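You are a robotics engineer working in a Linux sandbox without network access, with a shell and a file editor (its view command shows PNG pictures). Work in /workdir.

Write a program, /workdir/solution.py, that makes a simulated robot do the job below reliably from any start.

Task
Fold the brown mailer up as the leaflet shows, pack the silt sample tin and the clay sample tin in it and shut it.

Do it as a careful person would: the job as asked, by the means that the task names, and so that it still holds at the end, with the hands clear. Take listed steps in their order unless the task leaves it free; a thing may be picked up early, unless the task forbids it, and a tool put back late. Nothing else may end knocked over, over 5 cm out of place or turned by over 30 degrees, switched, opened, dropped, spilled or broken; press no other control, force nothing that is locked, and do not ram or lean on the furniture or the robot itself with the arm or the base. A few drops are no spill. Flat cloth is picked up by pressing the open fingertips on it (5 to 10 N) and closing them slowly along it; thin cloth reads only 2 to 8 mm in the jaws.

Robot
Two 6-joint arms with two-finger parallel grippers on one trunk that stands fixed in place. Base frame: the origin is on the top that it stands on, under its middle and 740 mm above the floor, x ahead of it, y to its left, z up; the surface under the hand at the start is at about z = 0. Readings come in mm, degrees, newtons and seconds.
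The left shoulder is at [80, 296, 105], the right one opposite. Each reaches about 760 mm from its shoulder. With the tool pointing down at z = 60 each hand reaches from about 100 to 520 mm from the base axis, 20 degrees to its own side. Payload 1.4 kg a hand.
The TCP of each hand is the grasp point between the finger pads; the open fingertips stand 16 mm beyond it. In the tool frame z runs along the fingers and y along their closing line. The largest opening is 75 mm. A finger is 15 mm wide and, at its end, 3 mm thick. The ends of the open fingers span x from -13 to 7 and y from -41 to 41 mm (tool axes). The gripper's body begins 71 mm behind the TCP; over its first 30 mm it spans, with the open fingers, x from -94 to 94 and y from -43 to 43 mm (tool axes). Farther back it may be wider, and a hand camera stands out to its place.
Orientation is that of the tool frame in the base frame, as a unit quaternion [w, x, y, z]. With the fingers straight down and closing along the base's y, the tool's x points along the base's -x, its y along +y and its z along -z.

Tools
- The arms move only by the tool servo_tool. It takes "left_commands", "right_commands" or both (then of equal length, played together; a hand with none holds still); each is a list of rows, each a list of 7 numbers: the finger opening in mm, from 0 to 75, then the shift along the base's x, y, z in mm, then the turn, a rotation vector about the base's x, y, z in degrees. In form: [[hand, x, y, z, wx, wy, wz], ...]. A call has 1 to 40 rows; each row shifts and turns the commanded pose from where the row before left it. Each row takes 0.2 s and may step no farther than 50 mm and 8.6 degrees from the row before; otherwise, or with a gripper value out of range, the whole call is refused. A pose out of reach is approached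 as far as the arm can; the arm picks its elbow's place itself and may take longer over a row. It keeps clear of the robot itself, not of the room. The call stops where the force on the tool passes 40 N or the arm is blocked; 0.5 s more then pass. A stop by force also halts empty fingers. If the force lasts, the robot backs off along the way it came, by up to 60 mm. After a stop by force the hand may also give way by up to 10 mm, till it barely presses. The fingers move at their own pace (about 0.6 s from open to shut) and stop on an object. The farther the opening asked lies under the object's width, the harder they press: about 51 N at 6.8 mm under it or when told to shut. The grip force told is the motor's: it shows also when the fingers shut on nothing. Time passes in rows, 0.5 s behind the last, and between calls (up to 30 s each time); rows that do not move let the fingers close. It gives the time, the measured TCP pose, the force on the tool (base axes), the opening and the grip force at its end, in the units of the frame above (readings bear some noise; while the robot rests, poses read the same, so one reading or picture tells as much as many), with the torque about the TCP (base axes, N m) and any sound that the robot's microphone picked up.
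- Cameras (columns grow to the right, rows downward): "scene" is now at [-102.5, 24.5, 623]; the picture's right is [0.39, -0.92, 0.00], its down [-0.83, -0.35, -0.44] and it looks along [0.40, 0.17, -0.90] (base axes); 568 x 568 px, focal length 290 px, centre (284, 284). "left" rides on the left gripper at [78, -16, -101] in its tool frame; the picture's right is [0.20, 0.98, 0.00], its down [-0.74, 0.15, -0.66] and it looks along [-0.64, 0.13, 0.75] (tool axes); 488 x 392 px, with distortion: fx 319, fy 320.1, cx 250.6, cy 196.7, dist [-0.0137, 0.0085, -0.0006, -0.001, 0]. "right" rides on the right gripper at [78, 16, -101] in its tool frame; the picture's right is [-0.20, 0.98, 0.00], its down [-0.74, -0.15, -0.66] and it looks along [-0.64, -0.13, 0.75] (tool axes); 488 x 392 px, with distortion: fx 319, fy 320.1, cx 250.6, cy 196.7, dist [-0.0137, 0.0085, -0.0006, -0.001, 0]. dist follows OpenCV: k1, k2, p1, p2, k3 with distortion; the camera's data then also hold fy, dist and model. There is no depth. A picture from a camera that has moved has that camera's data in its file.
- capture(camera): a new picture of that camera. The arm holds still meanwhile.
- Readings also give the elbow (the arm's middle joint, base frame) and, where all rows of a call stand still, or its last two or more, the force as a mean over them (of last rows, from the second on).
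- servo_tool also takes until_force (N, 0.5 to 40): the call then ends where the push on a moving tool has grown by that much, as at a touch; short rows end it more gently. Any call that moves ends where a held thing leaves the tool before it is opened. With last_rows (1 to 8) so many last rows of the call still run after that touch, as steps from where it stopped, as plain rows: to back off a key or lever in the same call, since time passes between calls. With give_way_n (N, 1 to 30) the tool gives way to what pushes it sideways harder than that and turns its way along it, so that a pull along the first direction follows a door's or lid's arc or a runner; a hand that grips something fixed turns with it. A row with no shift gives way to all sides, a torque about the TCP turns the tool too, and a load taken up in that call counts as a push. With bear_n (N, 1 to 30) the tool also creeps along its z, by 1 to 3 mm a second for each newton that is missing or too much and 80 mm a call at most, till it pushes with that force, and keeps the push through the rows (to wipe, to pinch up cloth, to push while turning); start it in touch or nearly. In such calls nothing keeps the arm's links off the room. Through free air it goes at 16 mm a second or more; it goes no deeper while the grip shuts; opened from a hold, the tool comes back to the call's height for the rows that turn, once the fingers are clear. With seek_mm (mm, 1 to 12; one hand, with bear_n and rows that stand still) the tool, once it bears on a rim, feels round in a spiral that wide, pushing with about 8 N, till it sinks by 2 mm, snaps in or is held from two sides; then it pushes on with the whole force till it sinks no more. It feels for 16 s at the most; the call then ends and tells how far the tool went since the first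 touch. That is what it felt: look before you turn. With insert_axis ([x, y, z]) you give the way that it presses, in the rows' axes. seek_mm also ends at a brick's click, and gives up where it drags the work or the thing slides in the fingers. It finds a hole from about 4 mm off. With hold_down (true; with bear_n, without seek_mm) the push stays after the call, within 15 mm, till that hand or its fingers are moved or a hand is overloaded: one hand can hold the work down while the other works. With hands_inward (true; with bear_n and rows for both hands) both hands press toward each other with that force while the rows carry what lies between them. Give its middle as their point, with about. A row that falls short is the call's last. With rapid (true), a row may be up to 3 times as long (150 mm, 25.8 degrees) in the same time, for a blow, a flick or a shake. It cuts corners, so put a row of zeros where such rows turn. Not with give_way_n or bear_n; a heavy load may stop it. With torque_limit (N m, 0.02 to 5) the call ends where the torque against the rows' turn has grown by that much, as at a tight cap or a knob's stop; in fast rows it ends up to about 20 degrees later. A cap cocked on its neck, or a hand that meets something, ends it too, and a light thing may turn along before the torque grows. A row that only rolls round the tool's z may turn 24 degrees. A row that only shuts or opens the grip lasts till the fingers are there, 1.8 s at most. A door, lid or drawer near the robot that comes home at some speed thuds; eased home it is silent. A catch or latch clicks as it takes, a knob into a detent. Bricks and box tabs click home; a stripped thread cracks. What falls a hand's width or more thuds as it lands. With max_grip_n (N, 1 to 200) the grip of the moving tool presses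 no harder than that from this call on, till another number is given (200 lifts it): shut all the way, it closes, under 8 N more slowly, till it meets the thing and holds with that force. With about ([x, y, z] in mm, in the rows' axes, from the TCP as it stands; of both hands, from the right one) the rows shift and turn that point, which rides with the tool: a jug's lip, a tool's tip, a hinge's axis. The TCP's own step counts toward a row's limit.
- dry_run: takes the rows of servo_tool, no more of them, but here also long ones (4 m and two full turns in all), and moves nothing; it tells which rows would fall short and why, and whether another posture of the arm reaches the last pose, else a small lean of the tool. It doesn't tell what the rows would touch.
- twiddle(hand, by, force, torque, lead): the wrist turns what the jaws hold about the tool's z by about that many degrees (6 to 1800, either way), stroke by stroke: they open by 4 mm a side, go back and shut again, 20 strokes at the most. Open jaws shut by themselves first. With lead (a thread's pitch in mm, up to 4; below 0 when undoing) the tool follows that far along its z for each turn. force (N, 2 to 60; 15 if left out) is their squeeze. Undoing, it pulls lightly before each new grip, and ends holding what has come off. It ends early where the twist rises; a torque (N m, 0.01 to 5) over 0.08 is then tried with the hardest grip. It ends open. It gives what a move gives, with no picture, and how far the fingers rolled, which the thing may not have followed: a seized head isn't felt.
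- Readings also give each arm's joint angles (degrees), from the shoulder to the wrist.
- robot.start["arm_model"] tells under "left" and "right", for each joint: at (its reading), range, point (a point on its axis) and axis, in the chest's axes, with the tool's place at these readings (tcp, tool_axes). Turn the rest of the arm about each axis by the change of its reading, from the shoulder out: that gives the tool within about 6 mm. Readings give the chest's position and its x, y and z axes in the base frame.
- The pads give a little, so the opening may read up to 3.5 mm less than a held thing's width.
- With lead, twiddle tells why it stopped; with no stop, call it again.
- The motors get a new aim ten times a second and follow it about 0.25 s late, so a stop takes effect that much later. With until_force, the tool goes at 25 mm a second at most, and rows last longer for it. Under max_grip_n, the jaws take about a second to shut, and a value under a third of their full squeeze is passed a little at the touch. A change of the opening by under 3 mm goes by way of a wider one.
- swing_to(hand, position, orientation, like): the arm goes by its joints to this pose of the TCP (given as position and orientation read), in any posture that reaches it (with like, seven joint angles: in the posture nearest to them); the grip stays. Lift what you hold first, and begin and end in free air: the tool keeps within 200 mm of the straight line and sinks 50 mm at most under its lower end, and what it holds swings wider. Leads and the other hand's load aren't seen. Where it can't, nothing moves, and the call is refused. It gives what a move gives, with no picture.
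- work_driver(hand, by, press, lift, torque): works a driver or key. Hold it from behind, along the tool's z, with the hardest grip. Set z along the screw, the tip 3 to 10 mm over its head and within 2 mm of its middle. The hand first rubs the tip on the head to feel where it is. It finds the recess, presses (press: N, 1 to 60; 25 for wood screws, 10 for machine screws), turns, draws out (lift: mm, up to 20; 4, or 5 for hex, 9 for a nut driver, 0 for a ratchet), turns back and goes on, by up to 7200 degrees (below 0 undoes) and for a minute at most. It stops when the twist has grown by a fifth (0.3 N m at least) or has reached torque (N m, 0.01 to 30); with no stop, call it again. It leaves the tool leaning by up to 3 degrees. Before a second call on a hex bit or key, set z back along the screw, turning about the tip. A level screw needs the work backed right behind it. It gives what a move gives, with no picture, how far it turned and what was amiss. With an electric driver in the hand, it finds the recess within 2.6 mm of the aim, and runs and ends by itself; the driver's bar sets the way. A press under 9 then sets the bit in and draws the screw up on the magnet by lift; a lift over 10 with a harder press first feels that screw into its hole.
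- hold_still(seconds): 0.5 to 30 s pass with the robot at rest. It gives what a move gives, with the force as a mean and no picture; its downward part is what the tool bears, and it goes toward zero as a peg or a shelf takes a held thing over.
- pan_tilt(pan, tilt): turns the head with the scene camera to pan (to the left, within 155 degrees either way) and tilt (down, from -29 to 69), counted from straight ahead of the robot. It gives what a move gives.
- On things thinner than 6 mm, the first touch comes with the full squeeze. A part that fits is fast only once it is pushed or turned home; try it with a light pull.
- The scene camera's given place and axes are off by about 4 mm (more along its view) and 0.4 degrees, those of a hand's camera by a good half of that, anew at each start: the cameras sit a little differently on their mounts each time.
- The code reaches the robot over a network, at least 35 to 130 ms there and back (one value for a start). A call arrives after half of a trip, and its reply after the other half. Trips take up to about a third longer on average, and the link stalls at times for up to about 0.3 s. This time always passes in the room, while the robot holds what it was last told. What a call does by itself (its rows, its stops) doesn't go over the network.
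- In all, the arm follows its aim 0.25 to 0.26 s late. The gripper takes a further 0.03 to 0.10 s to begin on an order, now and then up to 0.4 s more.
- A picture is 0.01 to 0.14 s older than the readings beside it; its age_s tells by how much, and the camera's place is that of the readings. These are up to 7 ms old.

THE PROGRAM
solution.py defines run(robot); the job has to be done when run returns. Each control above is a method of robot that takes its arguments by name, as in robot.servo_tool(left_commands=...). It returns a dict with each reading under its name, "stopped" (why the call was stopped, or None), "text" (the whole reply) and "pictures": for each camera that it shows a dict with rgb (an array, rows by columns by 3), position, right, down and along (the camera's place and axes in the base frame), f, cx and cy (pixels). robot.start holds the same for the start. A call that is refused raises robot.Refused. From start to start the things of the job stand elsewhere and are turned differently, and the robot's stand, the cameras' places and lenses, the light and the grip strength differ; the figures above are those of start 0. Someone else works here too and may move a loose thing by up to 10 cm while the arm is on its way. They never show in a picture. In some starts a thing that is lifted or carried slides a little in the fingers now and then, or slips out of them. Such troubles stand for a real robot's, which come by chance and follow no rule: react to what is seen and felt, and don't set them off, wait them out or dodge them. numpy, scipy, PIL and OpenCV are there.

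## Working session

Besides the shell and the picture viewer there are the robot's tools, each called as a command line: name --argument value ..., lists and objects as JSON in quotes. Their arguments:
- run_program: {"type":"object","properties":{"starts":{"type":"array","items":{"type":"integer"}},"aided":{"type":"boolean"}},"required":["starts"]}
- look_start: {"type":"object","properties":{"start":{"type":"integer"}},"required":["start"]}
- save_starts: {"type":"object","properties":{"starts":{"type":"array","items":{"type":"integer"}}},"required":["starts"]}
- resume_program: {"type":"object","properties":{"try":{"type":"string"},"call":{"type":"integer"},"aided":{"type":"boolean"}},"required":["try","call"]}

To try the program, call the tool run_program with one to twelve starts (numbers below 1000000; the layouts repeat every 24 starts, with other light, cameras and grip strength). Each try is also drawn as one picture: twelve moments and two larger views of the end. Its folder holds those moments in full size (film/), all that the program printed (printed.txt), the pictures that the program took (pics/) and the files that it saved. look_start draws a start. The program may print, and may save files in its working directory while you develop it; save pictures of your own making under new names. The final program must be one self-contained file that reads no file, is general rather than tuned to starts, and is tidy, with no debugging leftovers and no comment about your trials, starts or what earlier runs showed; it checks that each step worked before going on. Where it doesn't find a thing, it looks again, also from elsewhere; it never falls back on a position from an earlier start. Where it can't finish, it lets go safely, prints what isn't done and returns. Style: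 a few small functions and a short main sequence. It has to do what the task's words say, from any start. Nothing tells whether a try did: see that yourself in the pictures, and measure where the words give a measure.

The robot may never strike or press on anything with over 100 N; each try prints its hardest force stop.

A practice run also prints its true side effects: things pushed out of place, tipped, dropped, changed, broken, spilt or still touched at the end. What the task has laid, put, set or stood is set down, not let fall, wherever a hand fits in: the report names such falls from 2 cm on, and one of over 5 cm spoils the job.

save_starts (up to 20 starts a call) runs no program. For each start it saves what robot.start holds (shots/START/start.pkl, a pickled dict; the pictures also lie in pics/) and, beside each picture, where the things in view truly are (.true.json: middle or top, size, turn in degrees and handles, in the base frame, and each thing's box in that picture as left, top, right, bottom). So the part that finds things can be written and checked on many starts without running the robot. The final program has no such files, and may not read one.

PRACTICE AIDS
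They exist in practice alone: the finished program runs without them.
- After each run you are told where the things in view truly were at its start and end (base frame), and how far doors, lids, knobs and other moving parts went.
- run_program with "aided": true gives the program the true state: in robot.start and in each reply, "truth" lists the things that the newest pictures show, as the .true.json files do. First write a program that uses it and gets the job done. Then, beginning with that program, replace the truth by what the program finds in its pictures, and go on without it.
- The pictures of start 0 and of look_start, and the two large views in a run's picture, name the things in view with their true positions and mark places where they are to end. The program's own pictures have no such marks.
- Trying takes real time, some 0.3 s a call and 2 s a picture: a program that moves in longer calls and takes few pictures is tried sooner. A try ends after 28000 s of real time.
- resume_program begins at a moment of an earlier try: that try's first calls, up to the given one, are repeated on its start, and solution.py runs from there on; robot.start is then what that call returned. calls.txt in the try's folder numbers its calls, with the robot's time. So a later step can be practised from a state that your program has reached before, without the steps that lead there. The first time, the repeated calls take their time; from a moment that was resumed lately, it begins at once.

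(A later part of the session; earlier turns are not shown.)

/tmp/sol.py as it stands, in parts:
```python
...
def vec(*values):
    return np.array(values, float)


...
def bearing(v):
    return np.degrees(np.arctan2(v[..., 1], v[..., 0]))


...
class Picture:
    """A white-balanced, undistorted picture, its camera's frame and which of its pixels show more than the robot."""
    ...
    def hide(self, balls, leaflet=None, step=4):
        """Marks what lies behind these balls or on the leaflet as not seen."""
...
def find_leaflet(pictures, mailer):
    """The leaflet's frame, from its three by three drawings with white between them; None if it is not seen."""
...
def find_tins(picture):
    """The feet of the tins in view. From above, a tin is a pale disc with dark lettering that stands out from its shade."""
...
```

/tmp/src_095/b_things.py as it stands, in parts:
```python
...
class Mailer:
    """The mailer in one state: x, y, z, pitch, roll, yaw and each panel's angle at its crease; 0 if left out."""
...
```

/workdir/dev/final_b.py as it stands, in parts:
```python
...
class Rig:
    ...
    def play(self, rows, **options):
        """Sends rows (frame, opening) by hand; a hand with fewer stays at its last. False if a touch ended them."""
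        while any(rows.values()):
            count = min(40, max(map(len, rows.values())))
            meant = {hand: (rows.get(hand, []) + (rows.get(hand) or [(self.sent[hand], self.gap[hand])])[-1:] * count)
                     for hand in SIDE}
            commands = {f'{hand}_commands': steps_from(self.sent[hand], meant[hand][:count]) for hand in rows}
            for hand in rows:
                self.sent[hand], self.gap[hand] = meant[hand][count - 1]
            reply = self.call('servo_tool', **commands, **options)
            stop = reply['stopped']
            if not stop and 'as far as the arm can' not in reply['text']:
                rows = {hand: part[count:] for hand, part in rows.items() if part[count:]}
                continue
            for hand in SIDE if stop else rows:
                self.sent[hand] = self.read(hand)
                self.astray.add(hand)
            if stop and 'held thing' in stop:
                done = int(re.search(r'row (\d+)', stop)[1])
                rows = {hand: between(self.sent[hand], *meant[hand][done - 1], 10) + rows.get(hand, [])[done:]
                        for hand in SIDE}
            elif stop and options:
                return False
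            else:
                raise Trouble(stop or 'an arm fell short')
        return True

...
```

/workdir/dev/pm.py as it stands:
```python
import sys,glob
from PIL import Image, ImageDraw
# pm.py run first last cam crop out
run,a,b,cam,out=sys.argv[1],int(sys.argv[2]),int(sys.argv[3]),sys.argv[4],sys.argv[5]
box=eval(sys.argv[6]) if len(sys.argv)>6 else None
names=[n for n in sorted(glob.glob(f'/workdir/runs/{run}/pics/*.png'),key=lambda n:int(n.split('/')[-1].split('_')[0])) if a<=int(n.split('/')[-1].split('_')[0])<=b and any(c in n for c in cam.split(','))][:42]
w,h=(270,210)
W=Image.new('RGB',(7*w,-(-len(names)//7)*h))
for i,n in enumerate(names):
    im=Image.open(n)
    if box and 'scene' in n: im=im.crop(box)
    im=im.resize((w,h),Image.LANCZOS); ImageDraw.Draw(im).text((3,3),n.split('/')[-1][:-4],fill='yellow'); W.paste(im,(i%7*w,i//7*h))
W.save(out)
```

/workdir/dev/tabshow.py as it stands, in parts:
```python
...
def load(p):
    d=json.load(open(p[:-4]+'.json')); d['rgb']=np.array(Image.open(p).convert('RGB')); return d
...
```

View /tmp/a.png

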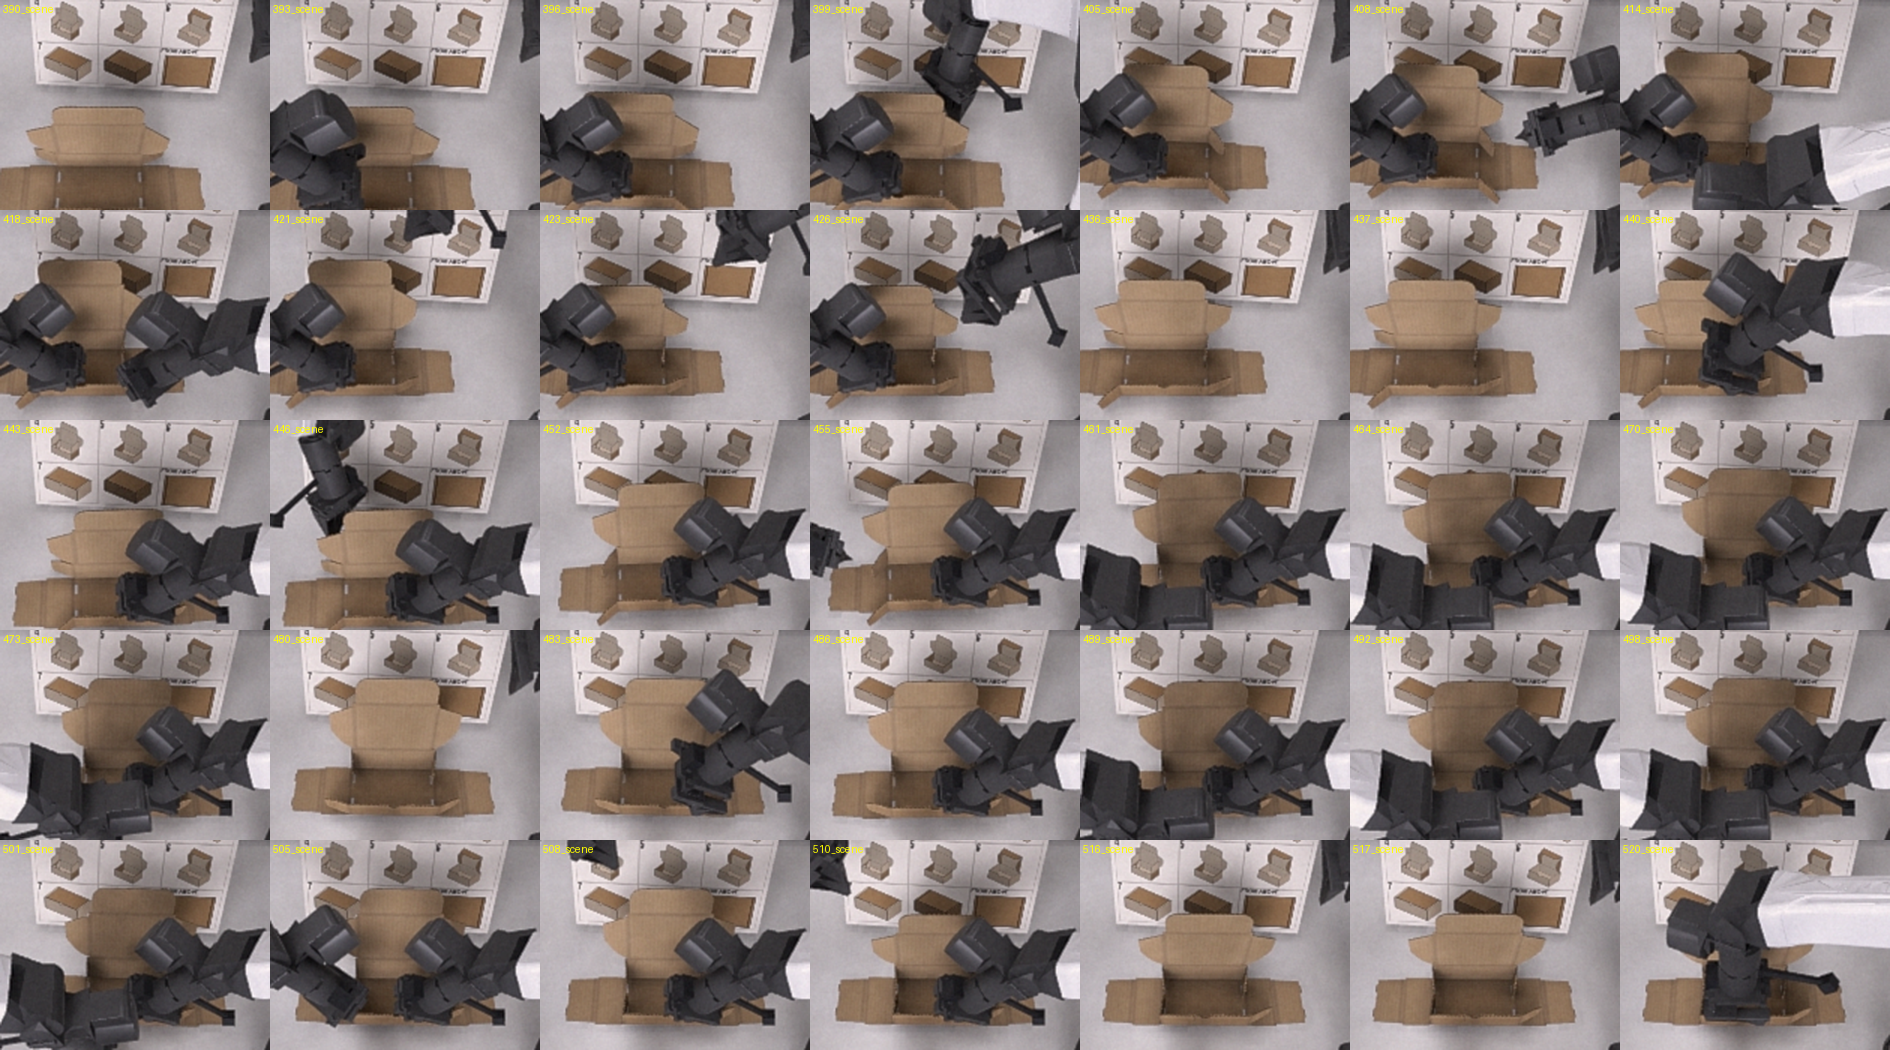

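View /tmp/b.png

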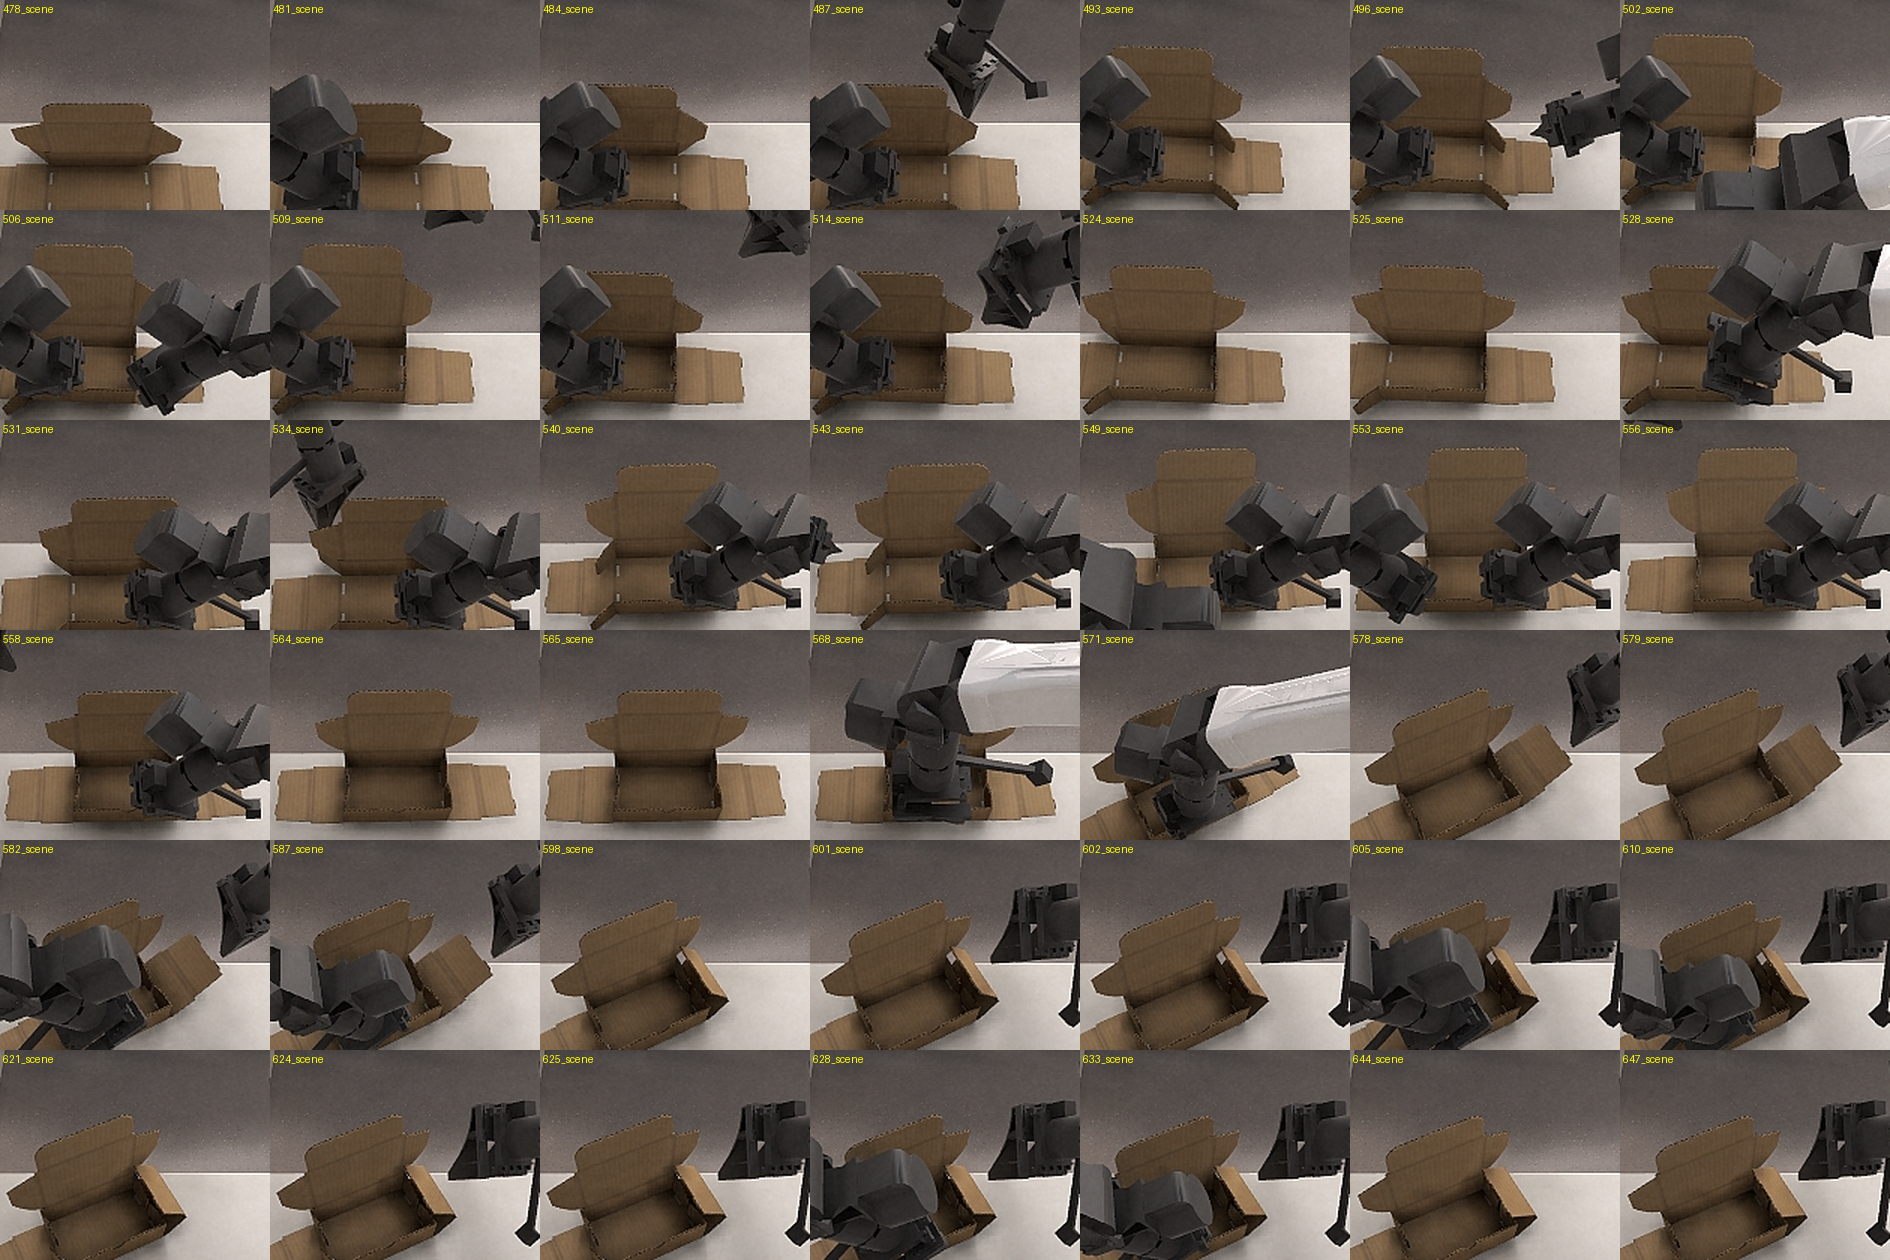

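```bash
cd /workdir/dev; for r in 202 192 214; do echo; echo $r; grep hold_still ../runs/102_start$r/calls.txt | awk '{printf "%s ",$1}'; echo;  ls ../runs/102_start$r/pics | grep -E "(left|right).png" | sed 's/_\(.\).*/\1/' | sort -n | tail -n +30| head -60| tr '\n' ' '; done; python3 pm.py 102_start202 640 720 scene,left,right /tmp/a.png "(84,100,484,400)"; python3 pm.py 102_start214 800 900 scene,left,right /tmp/b.png "(134,30,534,340)"; tail -60 ../runs/102_start214/calls.txt | tr '\n' ';' | sed 's/servo_tool/S/g; s/capture/C/g; s/dry_run/D/g; s/ s / /g'
```

```text
202
287 312 367 402 429 435 448 476 482 504 542 
219l 228r 231r 234r 237r 241r 244r 247r 609l 621l 626l 630l 636r 642r 648l 654r 660l 666r 675l 679l 685r 691r 697l 703r 709l 715r 724l 728l 734r 740l 746r 752l 758r 764l 770r 779l 783l 789r 795r 801l 807r 813l 819r 828l 832l 838r 844r 850l 856r 862l 868r 
192
243 270 327 360 387 396 409 437 443 465 501 
199r 202r 205r 563r 582r 597r 612l 617l 621l 628l 633l 637l 644l 649l 653l 659r 666l 671l 675l 681r 688l 693l 700l 705l 712l 717l 721l 728l 733l 737l 744l 749l 753l 759r 766l 771l 775l 782l 787l 791l 798l 803l 810l 815l 823l 828l 835l 840l 844l 851l 856l 860l 867l 872l 876l 883l 888l 892l 899l 904l 
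214
301 326 381 413 440 446 459 487 493 515 553 657 666 684 701 
260r 263r 618l 637r 644r 660r 726r 737r 794 1453.7 S;795 1453.8 C;796 1454.0 C;797 1454.9 D;798 1457.0 S;799 1460.6 S;800 1464.0 S;801 1464.0 D;802 1466.2 S;803 1466.2 C;804 1467.0 D;805 1469.2 S;806 1472.7 S;807 1475.7 S;808 1475.8 D;809 1477.9 S;810 1478.0 C;811 1478.8 D;812 1481.0 S;813 1484.5 S;814 1487.5 S;815 1487.5 D;816 1489.7 S;817 1489.7 C;818 1490.8 D;819 1492.9 S;820 1496.5 S;821 1499.4 S;822 1499.5 D;823 1501.6 S;824 1501.7 C;825 1501.9 C;826 1502.7 D;827 1504.9 S;828 1508.4 S;829 1511.4 S;830 1511.5 D;831 1513.6 S;832 1513.7 C;833 1514.5 D;834 1516.7 S;835 1520.2 S;836 1523.2 S;837 1523.3 D;838 1525.6 S;839 1525.7 C;840 1526.5 D;841 1528.7 S;842 1532.2 S;843 1535.2 S;844 1535.3 D;845 1537.5 S;846 1537.6 C;847 1538.5 D;848 1540.7 S;849 1544.3 S;850 1547.2 S;851 1547.3 D;852 1549.7 S;853 1549.7 C;
```

View /tmp/a.png

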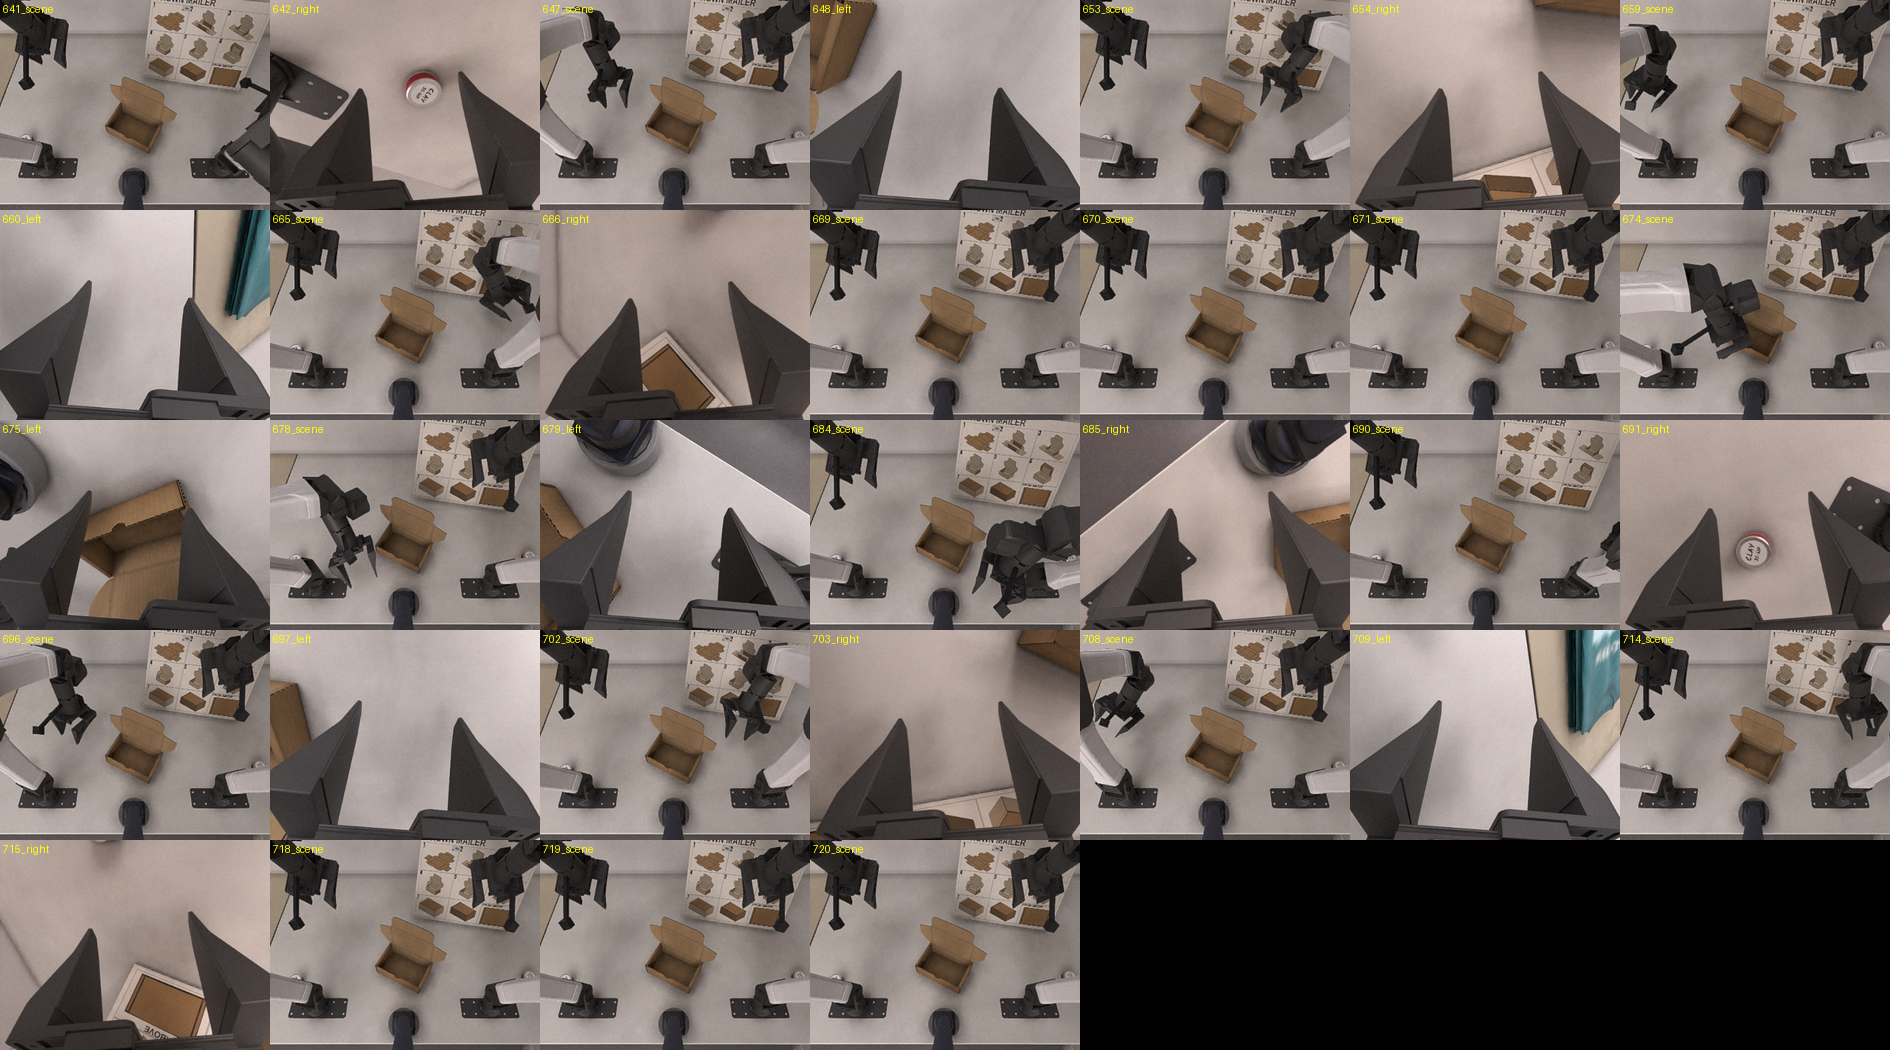

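View /tmp/b.png

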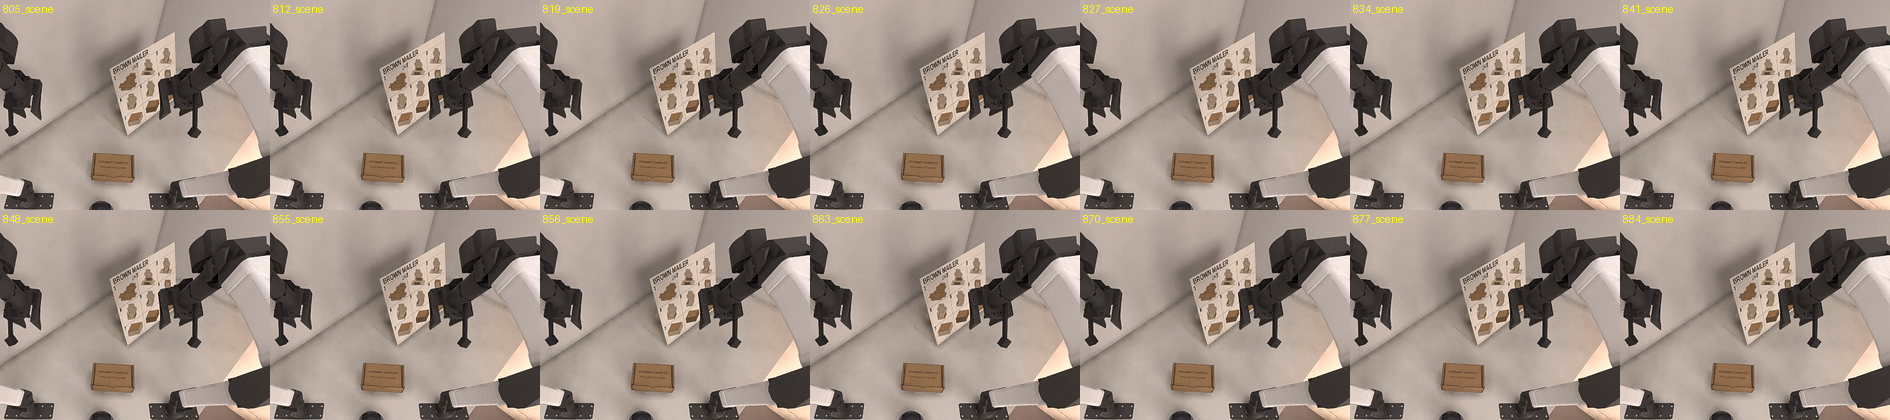

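```bash
cd /workdir/dev; python3 pm.py 102_start192 555 700 scene,left,right /tmp/a.png "(34,60,534,450)"; python3 pm.py 102_start202 595 640 scene,left,right /tmp/b.png "(34,60,534,450)"; cat > lf3.py <<'E'
from tabshow import *
import glob
def pic(run,n,cam='scene',hide=True):
    p=Picture(load(f'/workdir/runs/{run}/pics/{n}_{cam}.png'))
    if hide: p.hide(arms)
    return p
if __name__=='__main__':
  m=Mailer({'x':202,'y':-49,'yaw':-94})
  for n in sorted(glob.glob('/workdir/runs/102_start214/pics/*scene.png'))[-26::5]:
    f=find_leaflet([pic('102_start214',n.split('/')[-1][:3])],m); print(n[-13:],f and (f.out(vec(0,96,0)),bearing(f.R[:,0])))
  for n in ('609','621'): print(n,find_tins(pic('102_start202',n,'left',False)))
E
python3 lf3.py; grep -n SHEET ../src/b_things.py
```

```text
736_scene.png (array([ 634.1, -215.3,    0. ]), np.float64(-46.00000000000001))
768_scene.png (array([ 635.2, -219.5,    0. ]), np.float64(-46.99999999999999))
797_scene.png (array([ 635.2, -219.5,    0. ]), np.float64(-46.99999999999999))
826_scene.png (array([ 635.2, -219.5,    0. ]), np.float64(-46.99999999999999))
855_scene.png (array([ 635.2, -219.5,    0. ]), np.float64(-46.99999999999999))
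884_scene.png (array([ 635.2, -219.5,    0. ]), np.float64(-46.99999999999999))
609 [array([225., 375.,   0.])]
621 []
6:SHEET = Frame(vec(0, 0, 0), rot(X, 90 - LEAFLET_LEAN))  # the printed face, from the middle of its foot
102:                       SHEET.into(local)[..., 2]], -1)
```

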